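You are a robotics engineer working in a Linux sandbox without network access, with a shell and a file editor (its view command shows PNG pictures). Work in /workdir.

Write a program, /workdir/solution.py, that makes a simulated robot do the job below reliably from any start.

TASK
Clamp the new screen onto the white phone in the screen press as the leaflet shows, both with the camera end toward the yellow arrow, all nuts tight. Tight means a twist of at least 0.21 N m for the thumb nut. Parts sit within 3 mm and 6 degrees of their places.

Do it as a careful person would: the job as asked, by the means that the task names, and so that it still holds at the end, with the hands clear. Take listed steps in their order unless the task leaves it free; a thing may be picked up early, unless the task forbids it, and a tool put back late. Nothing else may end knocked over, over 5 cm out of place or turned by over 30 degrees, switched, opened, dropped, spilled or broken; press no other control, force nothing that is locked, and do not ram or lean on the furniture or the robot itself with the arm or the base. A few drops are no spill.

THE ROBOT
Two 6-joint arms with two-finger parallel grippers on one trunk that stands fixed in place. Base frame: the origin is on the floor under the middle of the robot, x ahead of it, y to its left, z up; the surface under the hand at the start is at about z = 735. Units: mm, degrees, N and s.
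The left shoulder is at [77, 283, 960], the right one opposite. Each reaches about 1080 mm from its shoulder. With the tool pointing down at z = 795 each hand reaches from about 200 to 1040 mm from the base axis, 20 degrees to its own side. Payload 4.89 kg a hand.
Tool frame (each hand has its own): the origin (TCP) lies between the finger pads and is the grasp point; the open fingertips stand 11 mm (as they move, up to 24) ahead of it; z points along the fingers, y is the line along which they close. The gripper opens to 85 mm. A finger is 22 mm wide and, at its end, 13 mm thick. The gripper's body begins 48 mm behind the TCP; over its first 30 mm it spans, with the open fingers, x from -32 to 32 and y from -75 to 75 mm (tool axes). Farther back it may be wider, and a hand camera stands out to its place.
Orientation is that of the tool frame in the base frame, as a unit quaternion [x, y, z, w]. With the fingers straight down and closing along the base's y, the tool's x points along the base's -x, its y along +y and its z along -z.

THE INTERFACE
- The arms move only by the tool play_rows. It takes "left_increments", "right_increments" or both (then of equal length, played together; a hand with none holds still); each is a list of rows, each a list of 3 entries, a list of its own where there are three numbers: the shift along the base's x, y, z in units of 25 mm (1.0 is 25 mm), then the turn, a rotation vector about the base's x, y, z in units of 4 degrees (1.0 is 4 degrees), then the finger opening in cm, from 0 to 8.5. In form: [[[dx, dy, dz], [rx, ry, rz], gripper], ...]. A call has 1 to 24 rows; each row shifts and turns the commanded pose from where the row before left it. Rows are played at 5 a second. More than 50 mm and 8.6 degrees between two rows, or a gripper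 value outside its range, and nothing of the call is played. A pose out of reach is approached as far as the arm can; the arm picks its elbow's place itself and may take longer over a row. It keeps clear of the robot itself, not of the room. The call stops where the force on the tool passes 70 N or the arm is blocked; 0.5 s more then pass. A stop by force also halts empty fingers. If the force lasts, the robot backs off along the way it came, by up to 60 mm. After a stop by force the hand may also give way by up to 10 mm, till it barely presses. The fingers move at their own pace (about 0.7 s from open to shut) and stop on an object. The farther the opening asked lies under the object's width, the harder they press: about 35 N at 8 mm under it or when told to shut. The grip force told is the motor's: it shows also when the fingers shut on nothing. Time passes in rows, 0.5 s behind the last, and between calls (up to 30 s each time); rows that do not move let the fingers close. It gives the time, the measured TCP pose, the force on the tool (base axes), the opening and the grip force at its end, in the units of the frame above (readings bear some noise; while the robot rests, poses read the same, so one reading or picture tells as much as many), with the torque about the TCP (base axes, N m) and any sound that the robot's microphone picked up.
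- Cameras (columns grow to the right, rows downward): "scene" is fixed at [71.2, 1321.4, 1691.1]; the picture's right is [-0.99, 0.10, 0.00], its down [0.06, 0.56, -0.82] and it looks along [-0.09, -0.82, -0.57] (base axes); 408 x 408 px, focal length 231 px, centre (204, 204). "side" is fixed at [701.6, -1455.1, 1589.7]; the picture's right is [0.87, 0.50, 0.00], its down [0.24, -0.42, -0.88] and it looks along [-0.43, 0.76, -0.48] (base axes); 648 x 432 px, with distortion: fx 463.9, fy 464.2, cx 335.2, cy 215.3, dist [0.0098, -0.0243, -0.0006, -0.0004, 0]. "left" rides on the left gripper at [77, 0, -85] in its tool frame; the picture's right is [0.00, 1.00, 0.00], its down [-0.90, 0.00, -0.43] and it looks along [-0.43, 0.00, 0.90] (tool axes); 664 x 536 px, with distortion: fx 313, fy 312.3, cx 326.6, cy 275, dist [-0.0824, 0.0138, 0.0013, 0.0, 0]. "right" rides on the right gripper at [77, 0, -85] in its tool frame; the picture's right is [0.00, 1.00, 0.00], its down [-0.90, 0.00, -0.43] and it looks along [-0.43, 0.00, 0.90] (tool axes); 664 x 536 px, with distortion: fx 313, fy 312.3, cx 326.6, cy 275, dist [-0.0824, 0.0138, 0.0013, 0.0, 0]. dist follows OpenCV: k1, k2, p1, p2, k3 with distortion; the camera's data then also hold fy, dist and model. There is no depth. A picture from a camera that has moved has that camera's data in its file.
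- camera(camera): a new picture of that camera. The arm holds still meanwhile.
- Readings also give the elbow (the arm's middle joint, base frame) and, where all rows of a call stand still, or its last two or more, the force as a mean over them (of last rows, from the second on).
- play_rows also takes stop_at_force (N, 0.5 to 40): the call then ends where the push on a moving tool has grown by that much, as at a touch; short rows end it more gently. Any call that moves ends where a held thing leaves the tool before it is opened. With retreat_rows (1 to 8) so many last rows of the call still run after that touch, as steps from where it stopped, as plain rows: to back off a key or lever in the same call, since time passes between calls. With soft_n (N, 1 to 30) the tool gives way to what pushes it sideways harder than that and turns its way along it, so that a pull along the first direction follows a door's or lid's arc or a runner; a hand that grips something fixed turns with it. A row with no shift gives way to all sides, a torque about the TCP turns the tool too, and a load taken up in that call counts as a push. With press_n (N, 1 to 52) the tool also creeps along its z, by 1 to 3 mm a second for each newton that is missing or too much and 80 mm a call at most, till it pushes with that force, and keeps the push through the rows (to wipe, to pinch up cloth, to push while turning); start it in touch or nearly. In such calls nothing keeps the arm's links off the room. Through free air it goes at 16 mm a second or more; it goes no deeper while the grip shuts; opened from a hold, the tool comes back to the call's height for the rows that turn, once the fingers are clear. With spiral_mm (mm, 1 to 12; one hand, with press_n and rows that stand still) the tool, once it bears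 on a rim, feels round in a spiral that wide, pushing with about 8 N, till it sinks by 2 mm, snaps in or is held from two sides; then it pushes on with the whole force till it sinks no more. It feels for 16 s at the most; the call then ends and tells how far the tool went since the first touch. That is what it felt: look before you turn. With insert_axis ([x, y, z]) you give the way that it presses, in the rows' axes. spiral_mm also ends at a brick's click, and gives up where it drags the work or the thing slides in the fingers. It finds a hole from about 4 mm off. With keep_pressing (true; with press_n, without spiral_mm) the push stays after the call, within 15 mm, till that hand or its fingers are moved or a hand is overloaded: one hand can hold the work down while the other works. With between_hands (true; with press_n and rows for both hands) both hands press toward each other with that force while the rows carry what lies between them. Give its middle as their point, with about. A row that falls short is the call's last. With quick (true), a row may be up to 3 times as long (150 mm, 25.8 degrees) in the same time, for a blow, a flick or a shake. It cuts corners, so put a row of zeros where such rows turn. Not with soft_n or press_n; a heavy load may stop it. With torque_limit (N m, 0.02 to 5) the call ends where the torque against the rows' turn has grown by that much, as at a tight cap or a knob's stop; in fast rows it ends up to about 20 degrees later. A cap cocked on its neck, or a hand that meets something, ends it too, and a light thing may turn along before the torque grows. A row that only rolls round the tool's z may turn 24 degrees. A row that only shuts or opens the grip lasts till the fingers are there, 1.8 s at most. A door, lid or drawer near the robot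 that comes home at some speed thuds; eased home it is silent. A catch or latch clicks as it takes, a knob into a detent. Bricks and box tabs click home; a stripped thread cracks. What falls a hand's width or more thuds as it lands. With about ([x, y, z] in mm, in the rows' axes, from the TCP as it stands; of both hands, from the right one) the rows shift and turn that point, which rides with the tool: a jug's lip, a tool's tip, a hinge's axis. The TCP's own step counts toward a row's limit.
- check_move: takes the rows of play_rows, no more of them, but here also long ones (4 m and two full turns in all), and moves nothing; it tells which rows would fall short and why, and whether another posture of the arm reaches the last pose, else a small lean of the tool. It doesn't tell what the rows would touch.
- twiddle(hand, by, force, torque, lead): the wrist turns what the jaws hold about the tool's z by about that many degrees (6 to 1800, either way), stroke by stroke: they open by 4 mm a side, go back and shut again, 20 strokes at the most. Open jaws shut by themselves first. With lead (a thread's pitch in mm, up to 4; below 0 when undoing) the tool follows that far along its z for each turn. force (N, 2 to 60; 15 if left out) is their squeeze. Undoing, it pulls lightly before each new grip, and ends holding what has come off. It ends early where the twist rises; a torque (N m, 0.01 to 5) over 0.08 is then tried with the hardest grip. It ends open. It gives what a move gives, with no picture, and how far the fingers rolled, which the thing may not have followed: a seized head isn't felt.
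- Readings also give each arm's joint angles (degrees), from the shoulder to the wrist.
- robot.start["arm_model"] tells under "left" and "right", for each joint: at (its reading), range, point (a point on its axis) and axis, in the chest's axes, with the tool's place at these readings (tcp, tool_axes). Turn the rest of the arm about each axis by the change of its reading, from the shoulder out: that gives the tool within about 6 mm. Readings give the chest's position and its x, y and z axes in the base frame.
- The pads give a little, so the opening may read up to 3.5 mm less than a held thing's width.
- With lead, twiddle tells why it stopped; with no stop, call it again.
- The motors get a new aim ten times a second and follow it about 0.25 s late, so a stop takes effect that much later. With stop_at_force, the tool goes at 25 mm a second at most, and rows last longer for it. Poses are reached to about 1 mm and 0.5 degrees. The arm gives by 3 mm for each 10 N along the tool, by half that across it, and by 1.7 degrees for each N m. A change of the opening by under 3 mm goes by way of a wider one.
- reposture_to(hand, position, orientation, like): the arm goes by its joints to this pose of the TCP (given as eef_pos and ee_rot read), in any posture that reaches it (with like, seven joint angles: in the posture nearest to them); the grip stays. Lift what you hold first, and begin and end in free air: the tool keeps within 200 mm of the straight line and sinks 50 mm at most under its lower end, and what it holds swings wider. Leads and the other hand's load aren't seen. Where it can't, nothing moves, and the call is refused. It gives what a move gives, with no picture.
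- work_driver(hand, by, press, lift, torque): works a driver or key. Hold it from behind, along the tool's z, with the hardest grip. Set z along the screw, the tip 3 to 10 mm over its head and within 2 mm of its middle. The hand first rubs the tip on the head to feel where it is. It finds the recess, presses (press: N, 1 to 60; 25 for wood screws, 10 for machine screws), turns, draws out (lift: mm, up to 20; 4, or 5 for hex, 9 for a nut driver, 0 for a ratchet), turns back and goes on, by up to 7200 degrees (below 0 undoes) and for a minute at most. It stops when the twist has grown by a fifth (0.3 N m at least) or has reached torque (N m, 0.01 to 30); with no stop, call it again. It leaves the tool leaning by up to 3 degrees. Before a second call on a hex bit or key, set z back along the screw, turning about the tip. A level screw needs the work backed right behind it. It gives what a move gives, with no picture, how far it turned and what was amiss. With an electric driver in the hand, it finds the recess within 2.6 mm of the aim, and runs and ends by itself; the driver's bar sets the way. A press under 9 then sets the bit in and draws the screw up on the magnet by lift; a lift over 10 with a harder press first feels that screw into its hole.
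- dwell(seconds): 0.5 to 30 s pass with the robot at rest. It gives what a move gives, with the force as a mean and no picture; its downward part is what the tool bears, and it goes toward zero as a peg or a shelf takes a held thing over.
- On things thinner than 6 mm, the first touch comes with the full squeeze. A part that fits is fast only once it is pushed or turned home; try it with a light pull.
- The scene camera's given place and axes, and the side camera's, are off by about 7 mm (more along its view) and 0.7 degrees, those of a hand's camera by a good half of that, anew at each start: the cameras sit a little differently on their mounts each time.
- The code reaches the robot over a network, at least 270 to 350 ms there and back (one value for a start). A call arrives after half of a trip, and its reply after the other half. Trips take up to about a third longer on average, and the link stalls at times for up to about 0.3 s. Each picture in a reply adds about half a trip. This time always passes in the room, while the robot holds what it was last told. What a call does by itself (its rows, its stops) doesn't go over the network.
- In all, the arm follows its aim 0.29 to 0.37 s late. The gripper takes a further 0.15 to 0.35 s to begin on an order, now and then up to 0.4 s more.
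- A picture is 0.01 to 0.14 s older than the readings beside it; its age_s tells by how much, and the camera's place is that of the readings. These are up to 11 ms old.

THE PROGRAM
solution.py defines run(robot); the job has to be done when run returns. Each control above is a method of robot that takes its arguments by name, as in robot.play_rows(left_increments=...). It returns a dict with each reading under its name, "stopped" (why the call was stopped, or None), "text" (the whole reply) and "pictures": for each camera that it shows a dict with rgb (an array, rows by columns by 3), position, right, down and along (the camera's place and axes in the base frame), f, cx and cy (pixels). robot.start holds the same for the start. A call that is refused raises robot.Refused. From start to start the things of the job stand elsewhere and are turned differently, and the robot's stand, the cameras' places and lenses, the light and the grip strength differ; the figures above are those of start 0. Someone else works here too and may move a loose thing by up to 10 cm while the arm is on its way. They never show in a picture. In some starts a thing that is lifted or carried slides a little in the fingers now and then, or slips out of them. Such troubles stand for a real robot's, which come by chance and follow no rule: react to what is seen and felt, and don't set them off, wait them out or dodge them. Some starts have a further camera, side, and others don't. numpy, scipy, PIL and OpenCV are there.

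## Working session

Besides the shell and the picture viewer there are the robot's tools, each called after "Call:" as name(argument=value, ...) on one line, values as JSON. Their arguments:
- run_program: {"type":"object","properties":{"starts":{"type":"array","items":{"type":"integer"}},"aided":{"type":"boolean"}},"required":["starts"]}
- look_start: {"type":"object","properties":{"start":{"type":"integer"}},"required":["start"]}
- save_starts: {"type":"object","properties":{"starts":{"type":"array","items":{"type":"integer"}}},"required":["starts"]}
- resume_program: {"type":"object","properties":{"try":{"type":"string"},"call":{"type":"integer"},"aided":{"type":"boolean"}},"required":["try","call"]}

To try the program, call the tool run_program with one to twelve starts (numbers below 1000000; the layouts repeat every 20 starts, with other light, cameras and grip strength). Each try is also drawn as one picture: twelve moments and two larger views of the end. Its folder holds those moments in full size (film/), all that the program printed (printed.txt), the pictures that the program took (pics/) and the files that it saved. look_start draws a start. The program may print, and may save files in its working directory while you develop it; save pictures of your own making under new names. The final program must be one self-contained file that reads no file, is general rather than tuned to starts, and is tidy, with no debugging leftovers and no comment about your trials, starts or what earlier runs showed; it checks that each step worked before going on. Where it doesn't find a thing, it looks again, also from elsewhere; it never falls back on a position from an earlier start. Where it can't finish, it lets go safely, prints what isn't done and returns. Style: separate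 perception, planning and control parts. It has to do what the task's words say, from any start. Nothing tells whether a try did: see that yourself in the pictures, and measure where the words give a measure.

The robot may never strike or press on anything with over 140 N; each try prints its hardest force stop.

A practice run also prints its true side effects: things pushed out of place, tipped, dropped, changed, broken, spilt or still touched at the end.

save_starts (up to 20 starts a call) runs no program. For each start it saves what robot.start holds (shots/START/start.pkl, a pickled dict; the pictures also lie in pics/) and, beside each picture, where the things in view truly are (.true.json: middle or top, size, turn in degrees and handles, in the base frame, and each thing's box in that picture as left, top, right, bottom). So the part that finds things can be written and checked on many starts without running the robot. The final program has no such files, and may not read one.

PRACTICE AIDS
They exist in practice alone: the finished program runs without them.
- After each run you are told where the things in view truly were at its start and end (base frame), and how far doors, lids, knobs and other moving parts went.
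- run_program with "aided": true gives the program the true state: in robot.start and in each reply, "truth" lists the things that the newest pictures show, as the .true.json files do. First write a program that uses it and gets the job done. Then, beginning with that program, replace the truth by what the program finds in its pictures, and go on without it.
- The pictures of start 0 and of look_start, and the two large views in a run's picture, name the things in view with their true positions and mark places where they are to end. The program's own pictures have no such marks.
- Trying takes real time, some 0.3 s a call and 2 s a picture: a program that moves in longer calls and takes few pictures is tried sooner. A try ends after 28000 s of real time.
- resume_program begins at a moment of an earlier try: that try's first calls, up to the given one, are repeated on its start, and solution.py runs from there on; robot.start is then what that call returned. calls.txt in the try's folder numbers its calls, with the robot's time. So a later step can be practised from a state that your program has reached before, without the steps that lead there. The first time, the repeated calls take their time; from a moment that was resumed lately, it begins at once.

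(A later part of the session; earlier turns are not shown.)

Call:
run_program(starts=[13,3,167,168,169,172,174,175,176,177,180,181], aided=true)

```text
start 13: the program ran to its end; ended at 1574 s after 766 calls; force stops 0; side effects: none; picture: runs/032_start13/film.png
truly, at the start (base frame, mm): screen press base middle [390.0, -41.0, 774.0], turned -91.0 degrees; red rubber bed middle [502.0, 155.0, 744.0], turned -60.0 degrees; white phone body middle [555.0, 40.0, 747.0], turned -90.0 degrees; new screen middle [555.0, -50.0, 745.0], turned -90.0 degrees; yellow rubber pad middle [574.0, -120.0, 746.0], turned 87.0 degrees; pressure plate middle [572.0, -243.0, 749.0], turned 63.0 degrees; cross bar middle [375.0, 165.0, 741.0], turned -90.0 degrees; cross bar middle [354.0, 96.0, 741.0], turned -86.0 degrees; rubber buffer middle [257.0, 72.0, 742.0], turned 145.0 degrees; rubber buffer middle [292.0, 156.0, 743.0], turned 172.0 degrees; rubber buffer middle [304.0, -194.0, 743.0], turned 6.0 degrees; rubber buffer middle [443.0, 63.0, 743.0], turned 17.0 degrees; thumb nut middle [316.0, -146.0, 744.0], turned 15.0 degrees; thumb nut middle [372.0, -231.0, 744.0], turned -38.0 degrees; thumb nut middle [428.0, -153.0, 744.0], turned -17.0 degrees; thumb nut middle [446.0, -206.0, 744.0], turned -102.0 degrees
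truly, at the end (base frame, mm): screen press base middle [378.0, -25.0, 774.0], turned -90.0 degrees; red rubber bed middle [377.0, -25.0, 753.0], turned -90.0 degrees; white phone body middle [378.0, -25.0, 759.0], turned -90.0 degrees; new screen middle [377.0, -25.0, 763.0], turned -90.0 degrees; yellow rubber pad middle [378.0, -25.0, 766.0], turned 90.0 degrees; pressure plate middle [378.0, -25.0, 774.0], turned 90.0 degrees; cross bar middle [341.0, -25.0, 783.0], turned 0.0 degrees; cross bar middle [414.0, -26.0, 783.0], turned 0.0 degrees; rubber buffer middle [341.0, 21.0, 793.0], turned -171.0 degrees; rubber buffer middle [413.0, -71.0, 793.0], turned -158.0 degrees; rubber buffer middle [341.0, -71.0, 793.0], turned 22.0 degrees; rubber buffer middle [413.0, 21.0, 793.0], turned 16.0 degrees; thumb nut middle [394.0, -142.0, 744.0], turned -10.0 degrees; thumb nut middle [496.0, -46.0, 744.0], turned -22.0 degrees; thumb nut middle [428.0, -153.0, 744.0], turned -16.0 degrees; thumb nut middle [390.0, 53.0, 744.0], turned 67.0 degrees
Setback with the red bed: the fingers did not get down beside the red bed
Setback with the thumb nut: it is not to be found within reach
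Setback with the thumb nut: the press is not to be seen
The screen is clamped onto the phone and all four nuts are tight.

start 3: the program ran to its end; ended at 1592 s after 770 calls; force stops 0; side effects: none; picture: runs/032_start3/film.png
truly, at the start (base frame, mm): screen press base middle [382.0, 18.0, 774.0], turned -93.0 degrees; red rubber bed middle [469.0, 204.0, 744.0], turned 155.0 degrees; white phone body middle [607.0, 87.0, 745.0], turned 90.0 degrees; new screen middle [555.0, 0.0, 745.0], turned -90.0 degrees; yellow rubber pad middle [589.0, -78.0, 746.0], turned -78.0 degrees; pressure plate middle [617.0, -241.0, 745.0], turned 4.0 degrees; cross bar middle [323.0, 243.0, 741.0], turned 45.0 degrees; cross bar middle [375.0, 163.0, 741.0], turned -90.0 degrees; rubber buffer middle [367.0, 125.0, 743.0], turned -111.0 degrees; rubber buffer middle [515.0, -154.0, 743.0], turned 54.0 degrees; rubber buffer middle [509.0, 57.0, 743.0], turned -73.0 degrees; thumb nut middle [367.0, -165.0, 744.0], turned 30.0 degrees; thumb nut middle [427.0, -237.0, 744.0], turned 45.0 degrees; thumb nut middle [388.0, -92.0, 744.0], turned 83.0 degrees; thumb nut middle [310.0, -204.0, 744.0], turned -124.0 degrees; address label middle [423.0, -335.0, 810.0], turned -90.0 degrees
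truly, at the end (base frame, mm): 
Setback with the thumb nut: it is not to be found within reach
Setback with the thumb nut: it is not to be found within reach
The screen is clamped onto the phone and all four nuts are tight.

start 167: the program ran to its end; ended at 1748 s after 566 calls; force stops 0; side effects: none; picture: runs/032_start167/film.png
truly, at the start (base frame, mm): screen press base middle [377.0, 0.0, 774.0], turned -90.0 degrees; red rubber bed middle [555.0, 180.0, 747.0], turned -90.0 degrees; white phone body middle [555.0, 90.0, 747.0], turned -90.0 degrees; new screen middle [555.0, 0.0, 745.0], turned -90.0 degrees; yellow rubber pad middle [542.0, -50.0, 748.0], turned 143.0 degrees; pressure plate middle [530.0, -170.0, 749.0], turned -83.0 degrees; cross bar middle [383.0, 216.0, 741.0], turned -84.0 degrees; cross bar middle [343.0, 133.0, 741.0], turned -119.0 degrees; rubber buffer middle [395.0, -192.0, 743.0], turned 5.0 degrees; rubber buffer middle [432.0, 154.0, 743.0], turned 140.0 degrees; rubber buffer middle [488.0, 241.0, 743.0], turned -69.0 degrees; thumb nut middle [298.0, -221.0, 744.0], turned 166.0 degrees; thumb nut middle [416.0, -141.0, 744.0], turned -137.0 degrees; thumb nut middle [344.0, -151.0, 744.0], turned 8.0 degrees; thumb nut middle [634.0, -91.0, 744.0], turned -100.0 degrees; address label middle [423.0, -335.0, 810.0], turned -90.0 degrees
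truly, at the end (base frame, mm): screen press base middle [377.0, -1.0, 774.0], turned -90.0 degrees; red rubber bed middle [376.0, 0.0, 753.0], turned -90.0 degrees; white phone body middle [376.0, -1.0, 757.0], turned -90.0 degrees; new screen middle [377.0, 0.0, 761.0], turned -90.0 degrees; yellow rubber pad middle [377.0, 0.0, 765.0], turned 90.0 degrees; pressure plate middle [377.0, 0.0, 772.0], turned -90.0 degrees; cross bar middle [341.0, -1.0, 781.0], turned 1.0 degrees; cross bar middle [412.0, 0.0, 781.0], turned 180.0 degrees; rubber buffer middle [412.0, 46.0, 791.0], turned 34.0 degrees; rubber buffer middle [341.0, -46.0, 792.0], turned 137.0 degrees; rubber buffer middle [412.0, -46.0, 791.0], turned -82.0 degrees; thumb nut middle [412.0, -47.0, 804.0], turned 105.0 degrees; thumb nut middle [340.0, -46.0, 805.0], turned -128.0 degrees; thumb nut middle [413.0, 45.0, 804.0], turned -118.0 degrees; thumb nut middle [341.0, 46.0, 804.0], turned 163.0 degrees; brown mailer right front ear middle [321.0, -772.0, 738.0], turned to -0.0 degrees (shut 90.0, open 0.0)
truly, parts that move: brown mailer right front ear turns from 90 (shut) to 0 (open) degrees: -0 at the start, -0 to -0 on the way, -0 at the end
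Setback with the buffer: the fingers did not close on the buffer
The screen is clamped onto the phone and all four nuts are tight.

start 168: the program ran to its end; ended at 1852 s after 594 calls; force stops 0; side effects: none; picture: runs/032_start168/film.png
truly, at the start (base frame, mm): screen press base middle [322.0, -13.0, 774.0], turned 94.0 degrees; red rubber bed middle [505.0, 177.0, 747.0], turned -89.0 degrees; white phone body middle [489.0, 96.0, 747.0], turned -87.0 degrees; new screen middle [505.0, 0.0, 745.0], turned -90.0 degrees; yellow rubber pad middle [511.0, -46.0, 748.0], turned -13.0 degrees; pressure plate middle [524.0, -200.0, 749.0], turned -128.0 degrees; cross bar middle [358.0, 148.0, 741.0], turned -173.0 degrees; cross bar middle [229.0, 219.0, 741.0], turned -6.0 degrees; rubber buffer middle [427.0, -140.0, 743.0], turned -145.0 degrees; rubber buffer middle [235.0, 119.0, 743.0], turned 8.0 degrees; rubber buffer middle [311.0, 195.0, 743.0], turned 129.0 degrees; rubber buffer middle [494.0, 234.0, 743.0], turned -63.0 degrees; thumb nut middle [249.0, -119.0, 744.0], turned -28.0 degrees; thumb nut middle [393.0, -210.0, 744.0], turned 69.0 degrees; thumb nut middle [317.0, -211.0, 744.0], turned -16.0 degrees; thumb nut middle [343.0, -140.0, 744.0], turned 87.0 degrees
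truly, at the end (base frame, mm): screen press base middle [322.0, -13.0, 774.0], turned 93.0 degrees; red rubber bed middle [322.0, -13.0, 753.0], turned -87.0 degrees; white phone body middle [322.0, -13.0, 757.0], turned 94.0 degrees; new screen middle [322.0, -13.0, 761.0], turned 93.0 degrees; yellow rubber pad middle [322.0, -12.0, 765.0], turned 93.0 degrees; pressure plate middle [322.0, -13.0, 772.0], turned -86.0 degrees; cross bar middle [286.0, -15.0, 781.0], turned -177.0 degrees; cross bar middle [357.0, -11.0, 781.0], turned 3.0 degrees; rubber buffer middle [289.0, -61.0, 791.0], turned -158.0 degrees; rubber buffer middle [361.0, -56.0, 791.0], turned -49.0 degrees; rubber buffer middle [355.0, 36.0, 791.0], turned 115.0 degrees; rubber buffer middle [284.0, 31.0, 791.0], turned -60.0 degrees; thumb nut middle [361.0, -56.0, 804.0], turned -133.0 degrees; thumb nut middle [283.0, 31.0, 804.0], turned -24.0 degrees; thumb nut middle [355.0, 35.0, 804.0], turned -38.0 degrees; thumb nut middle [289.0, -61.0, 804.0], turned -56.0 degrees
Setback with the yellow pad: the yellow pad is not seen in the fingers
The screen is clamped onto the phone and all four nuts are tight.

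start 169: the program ran to its end; ended at 1650 s after 533 calls; force stops 0; side effects: none; picture: runs/032_start169/film.png
truly, at the start (base frame, mm): screen press base middle [377.0, 50.0, 774.0], turned -90.0 degrees; red rubber bed middle [555.0, 230.0, 747.0], turned -90.0 degrees; white phone body middle [581.0, 151.0, 747.0], turned -90.0 degrees; new screen middle [555.0, 50.0, 745.0], turned -90.0 degrees; yellow rubber pad middle [545.0, -5.0, 748.0], turned 45.0 degrees; pressure plate middle [534.0, -120.0, 749.0], turned -90.0 degrees; cross bar middle [367.0, 286.0, 741.0], turned 85.0 degrees; cross bar middle [371.0, 227.0, 741.0], turned -78.0 degrees; rubber buffer middle [319.0, -117.0, 743.0], turned -33.0 degrees; rubber buffer middle [465.0, 157.0, 743.0], turned 180.0 degrees; rubber buffer middle [469.0, 244.0, 743.0], turned 14.0 degrees; rubber buffer middle [374.0, 165.0, 743.0], turned -78.0 degrees; thumb nut middle [650.0, -108.0, 743.0], turned 84.0 degrees; thumb nut middle [382.0, -135.0, 744.0], turned 33.0 degrees; thumb nut middle [392.0, -67.0, 744.0], turned -113.0 degrees; thumb nut middle [343.0, -66.0, 744.0], turned -86.0 degrees
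truly, at the end (base frame, mm): screen press base middle [377.0, 50.0, 774.0], turned -90.0 degrees; red rubber bed middle [377.0, 50.0, 753.0], turned -90.0 degrees; white phone body middle [377.0, 50.0, 757.0], turned -90.0 degrees; new screen middle [377.0, 51.0, 761.0], turned -90.0 degrees; yellow rubber pad middle [377.0, 50.0, 765.0], turned 90.0 degrees; pressure plate middle [377.0, 50.0, 772.0], turned -90.0 degrees; cross bar middle [341.0, 51.0, 781.0], turned 0.0 degrees; cross bar middle [413.0, 49.0, 781.0], turned 180.0 degrees; rubber buffer middle [412.0, 5.0, 791.0], turned -35.0 degrees; rubber buffer middle [340.0, 5.0, 792.0], turned 135.0 degrees; rubber buffer middle [340.0, 96.0, 791.0], turned 0.0 degrees; rubber buffer middle [412.0, 96.0, 791.0], turned -80.0 degrees; thumb nut middle [341.0, 96.0, 804.0], turned -115.0 degrees; thumb nut middle [413.0, 4.0, 804.0], turned -35.0 degrees; thumb nut middle [413.0, 96.0, 804.0], turned 133.0 degrees; thumb nut middle [341.0, 4.0, 805.0], turned -90.0 degrees
The screen is clamped onto the phone and all four nuts are tight.

start 172: the program ran to its end; ended at 1710 s after 523 calls; force stops 0; side effects: none; picture: runs/032_start172/film.png
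truly, at the start (base frame, mm): screen press base middle [427.0, 0.0, 774.0], turned -90.0 degrees; red rubber bed middle [418.0, 218.0, 746.0], turned -158.0 degrees; white phone body middle [624.0, 135.0, 746.0], turned 70.0 degrees; new screen middle [605.0, 0.0, 745.0], turned -90.0 degrees; yellow rubber pad middle [596.0, -63.0, 748.0], turned -62.0 degrees; pressure plate middle [515.0, -175.0, 746.0], turned -83.0 degrees; cross bar middle [413.0, 199.0, 741.0], turned -90.0 degrees; cross bar middle [412.0, 147.0, 741.0], turned -90.0 degrees; rubber buffer middle [351.0, 96.0, 743.0], turned -85.0 degrees; rubber buffer middle [312.0, 146.0, 743.0], turned 36.0 degrees; rubber buffer middle [508.0, 184.0, 743.0], turned -87.0 degrees; rubber buffer middle [609.0, 209.0, 743.0], turned -100.0 degrees; thumb nut middle [355.0, -162.0, 744.0], turned -180.0 degrees; thumb nut middle [403.0, -127.0, 744.0], turned -168.0 degrees; thumb nut middle [652.0, -232.0, 744.0], turned -16.0 degrees; thumb nut middle [346.0, -231.0, 744.0], turned -46.0 degrees
truly, at the end (base frame, mm): screen press base middle [427.0, 0.0, 774.0], turned -90.0 degrees; red rubber bed middle [427.0, 0.0, 753.0], turned 90.0 degrees; white phone body middle [427.0, 0.0, 757.0], turned -90.0 degrees; new screen middle [427.0, 0.0, 761.0], turned -90.0 degrees; yellow rubber pad middle [427.0, 0.0, 765.0], turned -90.0 degrees; pressure plate middle [427.0, 0.0, 772.0], turned -90.0 degrees; cross bar middle [391.0, 1.0, 781.0], turned 0.0 degrees; cross bar middle [462.0, 1.0, 781.0], turned 0.0 degrees; rubber buffer middle [463.0, -45.0, 791.0], turned 169.0 degrees; rubber buffer middle [391.0, 46.0, 791.0], turned 97.0 degrees; rubber buffer middle [462.0, 46.0, 791.0], turned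 -114.0 degrees; rubber buffer middle [391.0, -46.0, 792.0], turned -84.0 degrees; thumb nut middle [391.0, -46.0, 805.0], turned -146.0 degrees; thumb nut middle [463.0, 46.0, 804.0], turned 58.0 degrees; thumb nut middle [391.0, 46.0, 804.0], turned -96.0 degrees; thumb nut middle [463.0, -46.0, 804.0], turned -105.0 degrees
Setback with the buffer: the fingers did not close on the buffer
The screen is clamped onto the phone and all four nuts are tight.

start 174: the program ran to its end; ended at 1721 s after 560 calls; force stops 0; side effects: none; picture: runs/032_start174/film.png
truly, at the start (base frame, mm): screen press base middle [332.0, -9.0, 774.0], turned -87.0 degrees; red rubber bed middle [402.0, 180.0, 744.0], turned -136.0 degrees; white phone body middle [531.0, 36.0, 749.0], turned 174.0 degrees; new screen middle [505.0, 0.0, 745.0], turned -90.0 degrees; yellow rubber pad middle [505.0, -81.0, 747.0], turned -90.0 degrees; pressure plate middle [570.0, -250.0, 745.0], turned 5.0 degrees; cross bar middle [382.0, 234.0, 741.0], turned 92.0 degrees; cross bar middle [275.0, 119.0, 741.0], turned -73.0 degrees; rubber buffer middle [253.0, 173.0, 743.0], turned 180.0 degrees; rubber buffer middle [276.0, 209.0, 743.0], turned -103.0 degrees; rubber buffer middle [590.0, 190.0, 743.0], turned 63.0 degrees; rubber buffer middle [320.0, -134.0, 743.0], turned 162.0 degrees; thumb nut middle [500.0, -222.0, 744.0], turned 45.0 degrees; thumb nut middle [348.0, -185.0, 744.0], turned 63.0 degrees; thumb nut middle [489.0, -163.0, 744.0], turned -5.0 degrees; thumb nut middle [407.0, -121.0, 744.0], turned -109.0 degrees
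truly, at the end (base frame, mm): screen press base middle [332.0, -9.0, 774.0], turned -87.0 degrees; red rubber bed middle [332.0, -9.0, 753.0], turned -87.0 degrees; white phone body middle [332.0, -9.0, 757.0], turned -87.0 degrees; new screen middle [332.0, -8.0, 761.0], turned -87.0 degrees; yellow rubber pad middle [332.0, -9.0, 765.0], turned -87.0 degrees; pressure plate middle [332.0, -9.0, 772.0], turned 93.0 degrees; cross bar middle [295.0, -11.0, 781.0], turned 3.0 degrees; cross bar middle [368.0, -8.0, 781.0], turned -177.0 degrees; rubber buffer middle [298.0, -57.0, 792.0], turned 151.0 degrees; rubber buffer middle [370.0, -53.0, 791.0], turned -118.0 degrees; rubber buffer middle [294.0, 35.0, 791.0], turned 65.0 degrees; rubber buffer middle [365.0, 39.0, 791.0], turned 162.0 degrees; thumb nut middle [294.0, 36.0, 804.0], turned -124.0 degrees; thumb nut middle [298.0, -56.0, 805.0], turned 35.0 degrees; thumb nut middle [370.0, -53.0, 804.0], turned -177.0 degrees; thumb nut middle [366.0, 39.0, 804.0], turned 94.0 degrees
Setback with the phone: the phone slipped out of the fingers
Setback with the pressure plate: the pressure plate slipped out of the fingers
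The screen is clamped onto the phone and all four nuts are tight.

start 175: the program ran to its end; ended at 1673 s after 511 calls; force stops 0; side effects: none; picture: runs/032_start175/film.png
truly, at the start (base frame, mm): screen press base middle [327.0, 0.0, 774.0], turned -90.0 degrees; red rubber bed middle [495.0, 185.0, 747.0], turned -88.0 degrees; white phone body middle [547.0, 55.0, 748.0], turned 79.0 degrees; new screen middle [505.0, 0.0, 745.0], turned -90.0 degrees; yellow rubber pad middle [535.0, -66.0, 745.0], turned -96.0 degrees; pressure plate middle [524.0, -163.0, 749.0], turned -81.0 degrees; cross bar middle [323.0, 109.0, 741.0], turned -78.0 degrees; cross bar middle [349.0, 175.0, 741.0], turned -79.0 degrees; rubber buffer middle [451.0, 104.0, 743.0], turned -141.0 degrees; rubber buffer middle [259.0, 178.0, 743.0], turned -104.0 degrees; rubber buffer middle [593.0, 124.0, 743.0], turned -179.0 degrees; thumb nut middle [320.0, -110.0, 744.0], turned 50.0 degrees; thumb nut middle [330.0, -208.0, 744.0], turned 38.0 degrees; thumb nut middle [409.0, -207.0, 744.0], turned -7.0 degrees; thumb nut middle [394.0, -145.0, 744.0], turned 95.0 degrees; address label middle [373.0, -335.0, 810.0], turned -90.0 degrees
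truly, at the end (base frame, mm): screen press base middle [327.0, 0.0, 774.0], turned -90.0 degrees; red rubber bed middle [326.0, 0.0, 753.0], turned -90.0 degrees; white phone body middle [326.0, 0.0, 757.0], turned -90.0 degrees; new screen middle [327.0, 0.0, 761.0], turned -90.0 degrees; yellow rubber pad middle [327.0, 0.0, 765.0], turned -90.0 degrees; pressure plate middle [326.0, 0.0, 772.0], turned -90.0 degrees; cross bar middle [363.0, 0.0, 781.0], turned 0.0 degrees; cross bar middle [290.0, 0.0, 781.0], turned 0.0 degrees; rubber buffer middle [290.0, -46.0, 791.0], turned -82.0 degrees; rubber buffer middle [362.0, 46.0, 791.0], turned -73.0 degrees; rubber buffer middle [290.0, 46.0, 791.0], turned -116.0 degrees; thumb nut middle [363.0, 46.0, 804.0], turned -92.0 degrees; thumb nut middle [363.0, -46.0, 804.0], turned -89.0 degrees; thumb nut middle [291.0, 46.0, 804.0], turned 158.0 degrees; thumb nut middle [291.0, -46.0, 804.0], turned -64.0 degrees; brown mailer right front ear middle [272.0, -772.0, 738.0], turned to -0.0 degrees (shut 90.0, open 0.0)
truly, parts that move: brown mailer right front ear turns from 90 (shut) to 0 (open) degrees: -0 at the start, -0 to -0 on the way, -0 at the end
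Setback with the cross bar: the fingers did not close on the cross bar
The screen is clamped onto the phone and all four nuts are tight.

start 176: the program ran to its end; ended at 1250 s after 612 calls; force stops 0; side effects: none; picture: runs/032_start176/film.png
truly, at the start (base frame, mm): screen press base middle [370.0, -36.0, 774.0], turned -85.0 degrees; red rubber bed middle [543.0, 122.0, 747.0], turned -91.0 degrees; white phone body middle [568.0, -25.0, 748.0], turned 59.0 degrees; new screen middle [549.0, -56.0, 745.0], turned -95.0 degrees; yellow rubber pad middle [555.0, -140.0, 747.0], turned -90.0 degrees; pressure plate middle [570.0, -249.0, 749.0], turned -71.0 degrees; cross bar middle [413.0, 197.0, 741.0], turned -52.0 degrees; cross bar middle [308.0, 177.0, 741.0], turned 22.0 degrees; rubber buffer middle [507.0, 64.0, 743.0], turned 130.0 degrees; rubber buffer middle [321.0, 92.0, 743.0], turned -140.0 degrees; rubber buffer middle [427.0, 110.0, 743.0], turned -35.0 degrees; rubber buffer middle [600.0, 184.0, 743.0], turned 72.0 degrees; thumb nut middle [345.0, -152.0, 744.0], turned -105.0 degrees; thumb nut middle [392.0, -206.0, 744.0], turned 154.0 degrees; thumb nut middle [284.0, -179.0, 744.0], turned -88.0 degrees; thumb nut middle [339.0, -226.0, 744.0], turned -4.0 degrees
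truly, at the end (base frame, mm): screen press base middle [370.0, -36.0, 774.0], turned -85.0 degrees; red rubber bed middle [370.0, -37.0, 753.0], turned -86.0 degrees; white phone body middle [370.0, -36.0, 759.0], turned -85.0 degrees; new screen middle [370.0, -36.0, 763.0], turned -85.0 degrees; yellow rubber pad middle [370.0, -37.0, 766.0], turned -85.0 degrees; pressure plate middle [370.0, -37.0, 774.0], turned -86.0 degrees; cross bar middle [406.0, -33.0, 783.0], turned 5.0 degrees; cross bar middle [334.0, -40.0, 783.0], turned 4.0 degrees; rubber buffer middle [409.0, -80.0, 793.0], turned -152.0 degrees; rubber buffer middle [401.0, 12.0, 793.0], turned -135.0 degrees; rubber buffer middle [337.0, -85.0, 793.0], turned -53.0 degrees; rubber buffer middle [331.0, 6.0, 793.0], turned 61.0 degrees; thumb nut middle [378.0, -110.0, 751.0], turned 170.0 degrees; thumb nut middle [417.0, 55.0, 744.0], turned -59.0 degrees; thumb nut middle [478.0, -37.0, 744.0], turned -90.0 degrees; thumb nut middle [365.0, 37.0, 750.0], turned -20.0 degrees
Setback with the thumb nut: the fingers did not close on the thumb nut
The screen is clamped onto the phone and all four nuts are tight.

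start 177: the program ran to its end; ended at 1719 s after 619 calls; force stops 0; side effects: none; picture: runs/032_start177/film.png
truly, at the start (base frame, mm): screen press base middle [321.0, 3.0, 774.0], turned -87.0 degrees; red rubber bed middle [505.0, 180.0, 747.0], turned -90.0 degrees; white phone body middle [499.0, 100.0, 747.0], turned -88.0 degrees; new screen middle [505.0, 0.0, 745.0], turned -90.0 degrees; yellow rubber pad middle [481.0, -62.0, 748.0], turned 149.0 degrees; pressure plate middle [498.0, -190.0, 749.0], turned -82.0 degrees; cross bar middle [317.0, 238.0, 741.0], turned -62.0 degrees; cross bar middle [325.0, 163.0, 741.0], turned -90.0 degrees; rubber buffer middle [315.0, 118.0, 743.0], turned 1.0 degrees; rubber buffer middle [275.0, 121.0, 743.0], turned -176.0 degrees; rubber buffer middle [233.0, -186.0, 743.0], turned 42.0 degrees; rubber buffer middle [497.0, 254.0, 742.0], turned 151.0 degrees; thumb nut middle [270.0, -108.0, 744.0], turned 1.0 degrees; thumb nut middle [340.0, -160.0, 744.0], turned 8.0 degrees; thumb nut middle [393.0, -166.0, 744.0], turned -158.0 degrees; thumb nut middle [232.0, -257.0, 743.0], turned 106.0 degrees
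truly, at the end (base frame, mm): screen press base middle [321.0, 3.0, 774.0], turned -87.0 degrees; red rubber bed middle [321.0, 2.0, 753.0], turned -87.0 degrees; white phone body middle [321.0, 3.0, 757.0], turned -87.0 degrees; new screen middle [321.0, 3.0, 761.0], turned -87.0 degrees; yellow rubber pad middle [321.0, 3.0, 765.0], turned 93.0 degrees; pressure plate middle [321.0, 3.0, 772.0], turned -87.0 degrees; cross bar middle [286.0, 1.0, 781.0], turned 3.0 degrees; cross bar middle [356.0, 5.0, 781.0], turned 3.0 degrees; rubber buffer middle [288.0, -45.0, 792.0], turned 4.0 degrees; rubber buffer middle [353.0, 51.0, 791.0], turned -159.0 degrees; rubber buffer middle [282.0, 46.0, 791.0], turned 103.0 degrees; rubber buffer middle [359.0, -41.0, 791.0], turned 114.0 degrees; thumb nut middle [354.0, 51.0, 804.0], turned -88.0 degrees; thumb nut middle [359.0, -41.0, 804.0], turned -66.0 degrees; thumb nut middle [288.0, -45.0, 805.0], turned -122.0 degrees; thumb nut middle [282.0, 47.0, 804.0], turned -44.0 degrees
Setback with the cross bar: the cross bar slipped out of the fingers
The screen is clamped onto the phone and all four nuts are tight.

start 180: the program ran to its end; ended at 1593 s after 538 calls; force stops 0; side effects: none; picture: runs/032_start180/film.png
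truly, at the start (base frame, mm): screen press base middle [433.0, 14.0, 774.0], turned -82.0 degrees; red rubber bed middle [598.0, 200.0, 746.0], turned 90.0 degrees; white phone body middle [599.0, 58.0, 748.0], turned 2.0 degrees; new screen middle [605.0, 0.0, 745.0], turned -90.0 degrees; yellow rubber pad middle [618.0, -63.0, 747.0], turned -104.0 degrees; pressure plate middle [623.0, -183.0, 749.0], turned 106.0 degrees; cross bar middle [435.0, 211.0, 741.0], turned -99.0 degrees; cross bar middle [443.0, 143.0, 741.0], turned -102.0 degrees; rubber buffer middle [310.0, -113.0, 743.0], turned 109.0 degrees; rubber buffer middle [657.0, 125.0, 743.0], turned -123.0 degrees; rubber buffer middle [522.0, -102.0, 743.0], turned -63.0 degrees; rubber buffer middle [448.0, -183.0, 743.0], turned -50.0 degrees; thumb nut middle [326.0, 138.0, 744.0], turned -88.0 degrees; thumb nut middle [371.0, -108.0, 744.0], turned -73.0 degrees; thumb nut middle [427.0, -128.0, 744.0], turned -59.0 degrees; thumb nut middle [352.0, -172.0, 744.0], turned -12.0 degrees
truly, at the end (base frame, mm): screen press base middle [432.0, 14.0, 774.0], turned -82.0 degrees; red rubber bed middle [432.0, 14.0, 753.0], turned 98.0 degrees; white phone body middle [432.0, 14.0, 757.0], turned -82.0 degrees; new screen middle [432.0, 14.0, 761.0], turned -82.0 degrees; yellow rubber pad middle [432.0, 14.0, 765.0], turned -82.0 degrees; pressure plate middle [432.0, 14.0, 772.0], turned 98.0 degrees; cross bar middle [397.0, 8.0, 781.0], turned 8.0 degrees; cross bar middle [468.0, 19.0, 781.0], turned 8.0 degrees; rubber buffer middle [390.0, 54.0, 791.0], turned 164.0 degrees; rubber buffer middle [404.0, -37.0, 792.0], turned -116.0 degrees; rubber buffer middle [461.0, 64.0, 791.0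], turned -40.0 degrees; rubber buffer middle [474.0, -27.0, 791.0], turned -45.0 degrees; thumb nut middle [390.0, 54.0, 804.0], turned 159.0 degrees; thumb nut middle [461.0, 65.0, 804.0], turned 145.0 degrees; thumb nut middle [403.0, -37.0, 805.0], turned -47.0 degrees; thumb nut middle [474.0, -27.0, 804.0], turned -65.0 degrees
The screen is clamped onto the phone and all four nuts are tight.

start 181: the program ran to its end; ended at 1764 s after 592 calls; force stops 0; side effects: none; picture: runs/032_start181/film.png
truly, at the start (base frame, mm): screen press base middle [420.0, -110.0, 774.0], turned -90.0 degrees; red rubber bed middle [647.0, 117.0, 743.0], turned 76.0 degrees; white phone body middle [637.0, -3.0, 747.0], turned -94.0 degrees; new screen middle [605.0, -100.0, 745.0], turned -92.0 degrees; yellow rubber pad middle [596.0, -138.0, 747.0], turned -83.0 degrees; pressure plate middle [581.0, -256.0, 748.0], turned -90.0 degrees; cross bar middle [435.0, 118.0, 741.0], turned -89.0 degrees; cross bar middle [435.0, 56.0, 741.0], turned -93.0 degrees; rubber buffer middle [469.0, -241.0, 743.0], turned -39.0 degrees; rubber buffer middle [320.0, -6.0, 743.0], turned -27.0 degrees; rubber buffer middle [350.0, 119.0, 743.0], turned -108.0 degrees; rubber buffer middle [522.0, 23.0, 743.0], turned 38.0 degrees; thumb nut middle [624.0, -324.0, 744.0], turned -69.0 degrees; thumb nut middle [402.0, -267.0, 744.0], turned 18.0 degrees; thumb nut middle [418.0, -354.0, 743.0], turned 52.0 degrees; thumb nut middle [352.0, -294.0, 744.0], turned -100.0 degrees
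truly, at the end (base frame, mm): screen press base middle [419.0, -110.0, 774.0], turned -90.0 degrees; red rubber bed middle [419.0, -110.0, 753.0], turned 90.0 degrees; white phone body middle [419.0, -110.0, 757.0], turned -90.0 degrees; new screen middle [419.0, -110.0, 761.0], turned -90.0 degrees; yellow rubber pad middle [419.0, -110.0, 765.0], turned -90.0 degrees; pressure plate middle [419.0, -110.0, 772.0], turned -90.0 degrees; cross bar middle [383.0, -110.0, 781.0], turned 0.0 degrees; cross bar middle [455.0, -110.0, 781.0], turned 0.0 degrees; rubber buffer middle [455.0, -64.0, 791.0], turned -23.0 degrees; rubber buffer middle [383.0, -65.0, 791.0], turned 20.0 degrees; rubber buffer middle [456.0, -156.0, 791.0], turned -92.0 degrees; rubber buffer middle [383.0, -156.0, 792.0], turned 18.0 degrees; thumb nut middle [455.0, -156.0, 804.0], turned -136.0 degrees; thumb nut middle [455.0, -64.0, 804.0], turned -123.0 degrees; thumb nut middle [383.0, -64.0, 804.0], turned -41.0 degrees; thumb nut middle [383.0, -156.0, 805.0], turned -107.0 degrees
Setback with the buffer: the fingers did not close on the buffer
The screen is clamped onto the phone and all four nuts are tight.
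```

```bash
cd /workdir/dev; cp -r src src_v22; ls; wc -l src/*; ls runs | tail -20; for s in 13 3 176; do echo "=== $s"; grep -nE "EXP|Drag|bears|wiped|SETBACK|== fetch" runs/032_start$s/log.txt | cut -c1-220 | tail -40; done
```

```text
a.txt
b.txt
base.py
build.sh
collect.py
collect2.py
cols.pkl
core0.py
dbg.py
devlib.py
diag.py
draft.py
ed.py
exp2.py
exp2b.py
exp3.py
exp4.py
exp5.py
exp6.py
exp7.py
exp_track.py
geo0.py
layouts.png
layouts.py
lost.py
lost2.py
m2.py
m3.py
m_press.py
o.png
rep.sh
resume.py
sheet.py
sheet0.png
sheet1.png
sheet2.png
sheet3.png
show.py
src
src_v10
src_v12
src_v16
src_v17
src_v19
src_v20
src_v21
src_v22
starts.txt
t1.py
t10.py
t11.py
t12.py
t13.py
t14.py
t15.py
t16.py
t17.py
t18.py
t2.py
t20.py
t21.py
t22.py
t23.py
t24.py
t25.py
t26.py
t27.py
t28.py
t29.py
t3.py
t30.py
t31.py
t32.py
t33.py
t34.py
t35.py
t36.py
t37.py
t38.py
t39.py
t4.py
t40.py
t41.py
t42.py
t43.py
t44.py
t45.py
t46.py
t47.py
t48.py
t49.py
t5.py
t50.py
t51.py
t52.py
t53.py
t54.py
t55.py
t56.py
t57.py
t58.py
t59.py
t6.py
t60.py
t61.py
t62.py
t63.py
t64.py
t65.py
t66.py
t67.py
t68.py
t7.py
t70.py
t71.py
t72.py
t73.py
t74.py
t8.py
t9.py
v.png
v2.png
x0.npy
   115 src/10_geometry.py
   271 src/20_things.py
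   158 src/30_view.py
   325 src/40_find.py
   265 src/45_bench.py
   470 src/50_plan.py
   238 src/60_control.py
   453 src/70_job.py
  2295 total
=== 13
=== 3
=== 176ls: cannot access 'runs': No such file or directory
grep: runs/032_start13/log.txt: No such file or directory
grep: runs/032_start3/log.txt: No such file or directory
grep: runs/032_start176/log.txt: No such file or directory
```

```bash
cd /workdir; ls; ls runs | tail -15; for s in 13 3 176; do echo "=== $s"; grep -nE "EXP|Drag|bears|wiped|SETBACK|== fetch" runs/032_start$s/log.txt | cut -c1-220 | tail -40; done
```

```text
dev
pics
runs
shots
solution.py
start0
030_start161
031_start13
031_start16
032_start13
032_start167
032_start168
032_start169
032_start172
032_start174
032_start175
032_start176
032_start177
032_start180
032_start181
032_start3
=== 13
162:  [bears] #409 t=821.8 (394.9,5.3,809.6) y-91.3 t0.3 F[-0.3  0.6  0.9] w=0.0 g=21.3 stopped in row 3 (right hand): the force on the tool changed 
163:  [wiped] #410 t=827.4 (397.3,67.0,768.8) y-91.5 t0.3 F[-0.1 -0.1  0.1] w=0.0 g=21.6  
167:  hover pic81 thumb nut (399.5,7.4,766.7) y-179.0 t46.2 h43 tilt0 Drag c18.5
169:  Drag thumb nut (399.5,7.4,766.7) y-179.0 t46.2 q0.86 h44 [-41.38  43.45   0.  ] off0 depth12.0 cost18.5
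171:  [bears] #442 t=893.7 (394.8,5.7,800.0) y-136.5 t0.2 F[0.  0.2 1.3] w=0.0 g=16.2 stopped in row 3 (right hand): the force on the tool changed 
172:  [wiped] #443 t=899.2 (353.0,49.0,774.4) y-136.6 t0.1 F[ 0.5  0.9 -0.1] w=0.0 g=19.0  
176:  hover pic89 thumb nut (399.5,7.4,766.7) y-179.0 t46.2 h-1 tilt0 Drag c18.4
178:  Drag thumb nut (399.5,7.4,766.7) y-179.0 t46.2 q0.86 h-1 [ 1.42 59.98  0.  ] off0 depth12.0 cost18.4
180:  [bears] #476 t=967.5 (394.4,5.3,798.3) y178.4 t0.1 F[0.  0.5 1.3] w=0.0 g=20.7 stopped in row 3 (right hand): the force on the tool changed 
181:  [wiped] #477 t=973.2 (397.1,66.5,777.0) y178.9 t0.3 F[-1.3 -2.1 12. ] w=0.0 g=20.6  
186:  hover pic97 thumb nut (399.5,7.4,766.7) y-179.0 t46.2 h44 tilt0 Drag c22.5
188:  Drag thumb nut (399.5,7.4,766.7) y-179.0 t46.2 q0.86 h44 [-41.36  43.47   0.  ] off0 depth12.0 cost22.5
189:  [bears] #508 t=1038.3 (395.2,5.6,792.8) y-136.4 t0.0 F[-0.1 -0.4 -0.2] w=0.0 g=20.7  
190:  [wiped] #509 t=1043.8 (353.2,49.5,766.5) y-136.4 t0.0 F[ 0.5 -0.5  0.2] w=0.0 g=21.1  
194:  hover pic105 thumb nut (399.5,7.4,766.7) y-179.0 t46.2 h134 tilt0 Drag c21.7
196:  hover pic106 thumb nut (399.5,7.4,766.7) y-179.0 t46.2 h89 tilt0 Drag c22.5
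198:  Drag thumb nut (399.5,7.4,766.7) y-179.0 t46.2 q0.86 h89 [ 1.46 59.98  0.  ] off0 depth12.0 cost22.8
200:  [bears] #545 t=1120.4 (395.2,5.5,809.8) y-91.5 t0.3 F[-0.2 -0.9  1.3] w=0.0 g=20.0 stopped in row 3 (right hand): the force on the tool changed 
201:  [wiped] #546 t=1126.2 (397.7,65.6,775.0) y-91.5 t0.4 F[-1.5 -3.4  8.4] w=0.0 g=20.0  
205:  hover pic114 thumb nut (399.5,7.4,766.7) y-179.0 t46.2 h44 tilt0 Drag c23.3
207:  Drag thumb nut (399.5,7.4,766.7) y-179.0 t46.2 q0.86 h44 [-41.34  43.48   0.  ] off8 depth12.0 cost23.3
208:  [bears] #577 t=1192.2 (389.2,11.9,792.6) y-136.4 t0.0 F[ 0.3 -0.4 -0.2] w=0.0 g=21.0  
209:  [wiped] #578 t=1197.9 (347.9,55.2,760.7) y-136.3 t0.4 F[ 2.9 -4.4  5.7] w=0.0 g=20.8  
213:!! SETBACK #600 pic121 q[0.99, 1.0, 1.0, 1.0] it is not to be found within reach
218:  hover pic129 thumb nut (399.5,7.4,766.7) y-179.0 t46.2 h-1 tilt0 Drag c23.2
220:  Drag thumb nut (399.5,7.4,766.7) y-179.0 t46.2 q0.86 h-1 [ 1.45 59.98  0.  ] off8 depth12.0 cost23.5
221:  [bears] #630 t=1302.5 (395.4,14.2,793.1) y178.3 t0.2 F[ 0.2 -0.1  0.7] w=0.0 g=18.5  
222:  [wiped] #631 t=1308.0 (397.1,73.9,773.9) y178.3 t0.3 F[ 0.4 -0.5 -0.2] w=0.0 g=19.5  
226:  hover pic137 thumb nut (399.5,7.4,766.7) y-179.0 t46.2 h89 tilt0 Drag c25.0
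228:  Drag thumb nut (399.5,7.4,766.7) y-179.0 t46.2 q0.86 h88 [ 1.58 59.98  0.  ] off8 depth12.0 cost24.1
230:  [bears] #663 t=1372.1 (395.5,14.0,796.7) y-91.5 t0.1 F[-0.8  1.2  0.2] w=0.2 g=21.3 stopped in row 3 (right hand): the force on the tool changed 
231:  [wiped] #664 t=1377.7 (398.0,74.4,772.9) y-91.5 t0.2 F[0.  0.6 0.9] w=0.2 g=21.0  
235:  hover pic145 thumb nut (399.5,7.4,766.7) y-179.0 t46.2 h134 tilt0 Drag c21.7
237:  Drag thumb nut (399.5,7.4,766.7) y-179.0 t46.2 q0.86 h134 [-24.19  25.3    0.  ] off4 depth8.1 cost26.0
238:  [bears] #696 t=1446.6 (391.6,8.9,796.7) y-46.1 t0.0 F[0.6 0.2 0.5] w=0.3 g=20.3  
239:  [wiped] #697 t=1450.5 (374.9,27.8,784.5) y-44.8 t0.3 F[ 17.6 -23.1   6.7] w=0.3 g=21.0  
242:!! SETBACK #746 pic161 q[0.26, 0.23, 0.17, 0.16] the press is not to be seen
243:!! SETBACK #746 pic161 q[0.26, 0.23, 0.17, 0.16] no success with the thumb nut in 2 attempts
244:EXP FAILED
245:== fetch thumb nut #746 t=1521.7
=== 3
165:  Drag thumb nut (384.8,62.7,767.6) y-85.8 t36.7 q0.88 h-3 [ 3.03 59.92  0.  ] off4 depth12.0 cost24.8
166:  [bears] #444 t=891.5 (387.2,62.3,792.1) y177.3 t0.0 F[0.  0.2 0.8] w=0.0 g=33.1  
167:  [wiped] #445 t=896.9 (391.0,122.5,771.2) y177.3 t0.0 F[-0.3  0.2  0.9] w=0.0 g=33.6  
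171:  hover pic95 thumb nut (384.8,62.7,767.6) y-85.8 t36.7 h87 tilt0 Drag c27.7
173:  Drag thumb nut (384.8,62.7,767.6) y-85.8 t36.7 q0.88 h87 [ 3.14 59.92  0.  ] off4 depth12.0 cost30.2
175:  [bears] #476 t=958.0 (387.3,63.4,809.6) y-92.8 t0.1 F[-0.7  0.4 -0.6] w=0.0 g=32.4 stopped in row 3 (right hand): the force on the tool changed 
176:  [wiped] #477 t=963.7 (389.6,124.7,785.6) y-93.2 t0.2 F[1.9 1.1 2.9] w=0.0 g=34.4  
180:  hover pic103 thumb nut (384.8,62.7,767.6) y-85.8 t36.7 h-3 tilt0 Drag c32.1
182:  Drag thumb nut (384.8,62.7,767.6) y-85.8 t36.7 q0.88 h-3 [ 3.06 59.92  0.  ] off4 depth12.0 cost32.6
183:  [bears] #509 t=1032.1 (387.2,63.2,791.7) y176.7 t0.3 F[0.5 0.7 0.8] w=0.0 g=33.9  
184:  [wiped] #510 t=1037.8 (389.2,123.8,769.8) y176.7 t0.2 F[ 0.8 -0.5  2.2] w=0.0 g=34.0  
188:!! SETBACK #532 pic110 q[0.97, 0.96, 0.96, 0.93] it is not to be found within reach
193:  hover pic118 thumb nut (384.8,62.7,767.6) y-85.8 t36.7 h87 tilt0 Drag c32.3
195:  Drag thumb nut (384.8,62.7,767.6) y-85.8 t36.7 q0.88 h87 [ 3.09 59.92  0.  ] off4 depth12.0 cost34.4
197:  [bears] #562 t=1137.4 (387.5,63.2,809.4) y-93.0 t0.4 F[-0.2  0.  -0.2] w=0.0 g=34.0 stopped in row 4 (right hand): the force on the tool changed 
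198:  [wiped] #563 t=1143.0 (389.0,123.5,769.7) y-93.0 t0.5 F[-1.  -4.2  5.2] w=0.0 g=34.2  
202:  hover pic126 thumb nut (384.8,62.7,767.6) y-85.8 t36.7 h-3 tilt0 Drag c34.2
204:  Drag thumb nut (384.8,62.7,767.6) y-85.8 t36.7 q0.88 h-3 [ 2.98 59.93  0.  ] off4 depth12.0 cost34.3
205:  [bears] #595 t=1211.7 (387.4,62.9,791.9) y177.1 t0.5 F[ 0.1 -0.9  0.7] w=0.0 g=34.9  
206:  [wiped] #596 t=1217.3 (389.0,122.1,760.9) y177.1 t0.0 F[-1.1 -7.3  8.5] w=0.0 g=34.8  
210:  hover pic134 thumb nut (384.8,62.7,767.6) y-85.8 t36.7 h87 tilt0 Drag c35.7
212:  Drag thumb nut (384.8,62.7,767.6) y-85.8 t36.7 q0.88 h87 [ 3.03 59.92  0.  ] off4 depth12.0 cost37.8
214:  [bears] #628 t=1280.7 (387.6,63.0,809.7) y-92.9 t0.5 F[-0.3 -0.2 -0.5] w=0.1 g=31.8 stopped in row 3 (right hand): the force on the tool changed 
215:  [wiped] #629 t=1286.4 (389.3,123.6,768.2) y-92.9 t0.4 F[ 0.6  0.3 -1.3] w=0.1 g=31.5  
219:  hover pic142 thumb nut (384.8,62.7,767.6) y-85.8 t36.7 h-3 tilt0 Drag c37.6
221:  Drag thumb nut (384.8,62.7,767.6) y-85.8 t36.7 q0.88 h-3 [ 3.02 59.92  0.  ] off4 depth12.0 cost37.7
222:  [bears] #662 t=1355.6 (387.5,62.7,791.9) y177.1 t0.3 F[0.5 0.1 0.3] w=0.0 g=35.2  
223:  [wiped] #663 t=1361.4 (389.5,122.1,760.8) y177.0 t0.3 F[-0.6 -6.   7.1] w=0.0 g=34.8  
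227:  hover pic150 thumb nut (384.8,62.7,767.6) y-85.8 t36.7 h87 tilt0 Drag c39.7
229:  Drag thumb nut (384.8,62.7,767.6) y-85.8 t36.7 q0.88 h87 [ 3.01 59.92  0.  ] off4 depth12.0 cost41.8
231:  [bears] #694 t=1423.3 (387.0,63.0,809.4) y-92.8 t0.3 F[-1.  -0.9  2.3] w=0.2 g=34.5 stopped in row 3 (right hand): the force on the tool changed 
232:  [wiped] #695 t=1428.8 (390.9,123.0,770.1) y-92.8 t0.1 F[0.1 0.3 0.8] w=0.2 g=34.2  
236:  hover pic158 thumb nut (384.8,62.7,767.6) y-85.8 t36.7 h-3 tilt0 Drag c41.6
238:  Drag thumb nut (384.8,62.7,767.6) y-85.8 t36.7 q0.88 h-3 [ 3.   59.93  0.  ] off4 depth12.0 cost41.7
239:  [bears] #726 t=1496.1 (387.0,63.3,792.4) y177.5 t0.3 F[ 0.5 -0.4  0.9] w=0.2 g=35.7  
240:  [wiped] #727 t=1501.9 (389.1,122.9,760.7) y177.4 t0.0 F[-0.3 -8.2  8.4] w=0.2 g=35.1  
244:!! SETBACK #749 pic165 q[0.97, 0.97, 0.97, 0.92] it is not to be found within reach
245:!! SETBACK #749 pic165 q[0.97, 0.97, 0.97, 0.92] no success with the thumb nut in 2 attempts
246:EXP FAILED
247:== fetch thumb nut #749 t=1537.4
=== 176
114:== fetch thumb nut #275 t=508.2
121:EXP DROP -13 -36 real 586
126:== fetch thumb nut #310 t=566.5
127:  hover pic55 thumb nut (368.8,-76.6,765.5) y-66.3 t84.9 h94 tilt0 Drag c19.8
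129:  Drag thumb nut (368.8,-76.6,765.5) y-66.3 t84.9 q0.60 h94 [  4.65 -59.82   0.  ] off0 depth12.0 cost19.8
131:  [bears] #321 t=594.0 (372.9,-81.4,808.6) y-85.6 t0.4 F[-0.7  0.2  0.9] w=0.2 g=16.9 stopped in row 2 (right hand): the force on the tool changed 
132:  [wiped] #322 t=599.6 (376.2,-140.2,780.2) y-85.5 t0.1 F[-0.5  0.9  0.3] w=0.2 g=17.0  
137:  hover pic63 thumb nut (376.7,-96.9,750.8) y148.3 t1.4 h4 tilt0 Drag c17.5
139:  Drag thumb nut (376.7,-96.9,750.8) y148.3 t1.4 q0.75 h5 [  2.77 -34.89   0.  ] off0 depth12.0 cost17.5
141:  [bears] #354 t=672.4 (376.4,-97.2,788.8) y-175.1 t0.2 F[ 0.7  0.3 -0.1] w=0.0 g=14.2 stopped in row 2 (right hand): the force on the tool changed 
142:  [wiped] #355 t=676.2 (378.8,-132.2,779.5) y-175.5 t0.1 F[ 0.5  0.8 -0.3] w=0.0 g=17.9  
152:EXP DROP -8 45 real 831
159:== fetch thumb nut #414 t=779.7
160:  hover pic79 thumb nut (358.0,9.5,764.6) y27.9 t2.5 h4 tilt0 Drag c19.9
162:  Drag thumb nut (358.0,9.4,764.6) y27.8 t2.5 q0.96 h4 [-4.59 59.82  0.  ] off4 depth12.0 cost18.4
165:  [bears] #424 t=819.1 (357.6,13.4,788.9) y-175.6 t0.1 F[0.5 0.4 1.4] w=0.0 g=12.3 stopped in row 3 (right hand): the force on the tool changed 
166:  [wiped] #425 t=824.6 (353.8,73.4,767.6) y-175.6 t0.3 F[0.3 0.4 0. ] w=0.0 g=17.5  
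178:EXP DROP 2 44 real 998
185:== fetch thumb nut #482 t=930.7
197:  hover pic103 thumb nut (365.9,8.1,764.3) y-122.0 t0.7 h4 tilt0 Drag c22.8
199:  Drag thumb nut (366.0,8.1,764.3) y-121.4 t0.7 q0.98 h4 [-4.66 59.82  0.  ] off4 depth12.0 cost20.8
201:  [bears] #535 t=1078.4 (366.0,12.2,788.8) y-175.5 t0.0 F[ 0.   0.1 -0.9] w=0.0 g=18.0 stopped in row 3 (right hand): the force on the tool changed 
202:  [wiped] #536 t=1083.8 (361.5,72.3,769.6) y-175.4 t0.0 F[-0.5  0.  -0.1] w=0.0 g=18.1  
212:!! SETBACK #569 pic111 q[0.35, 0.63, 1.0, 0.0] the fingers did not close on the thumb nut
```

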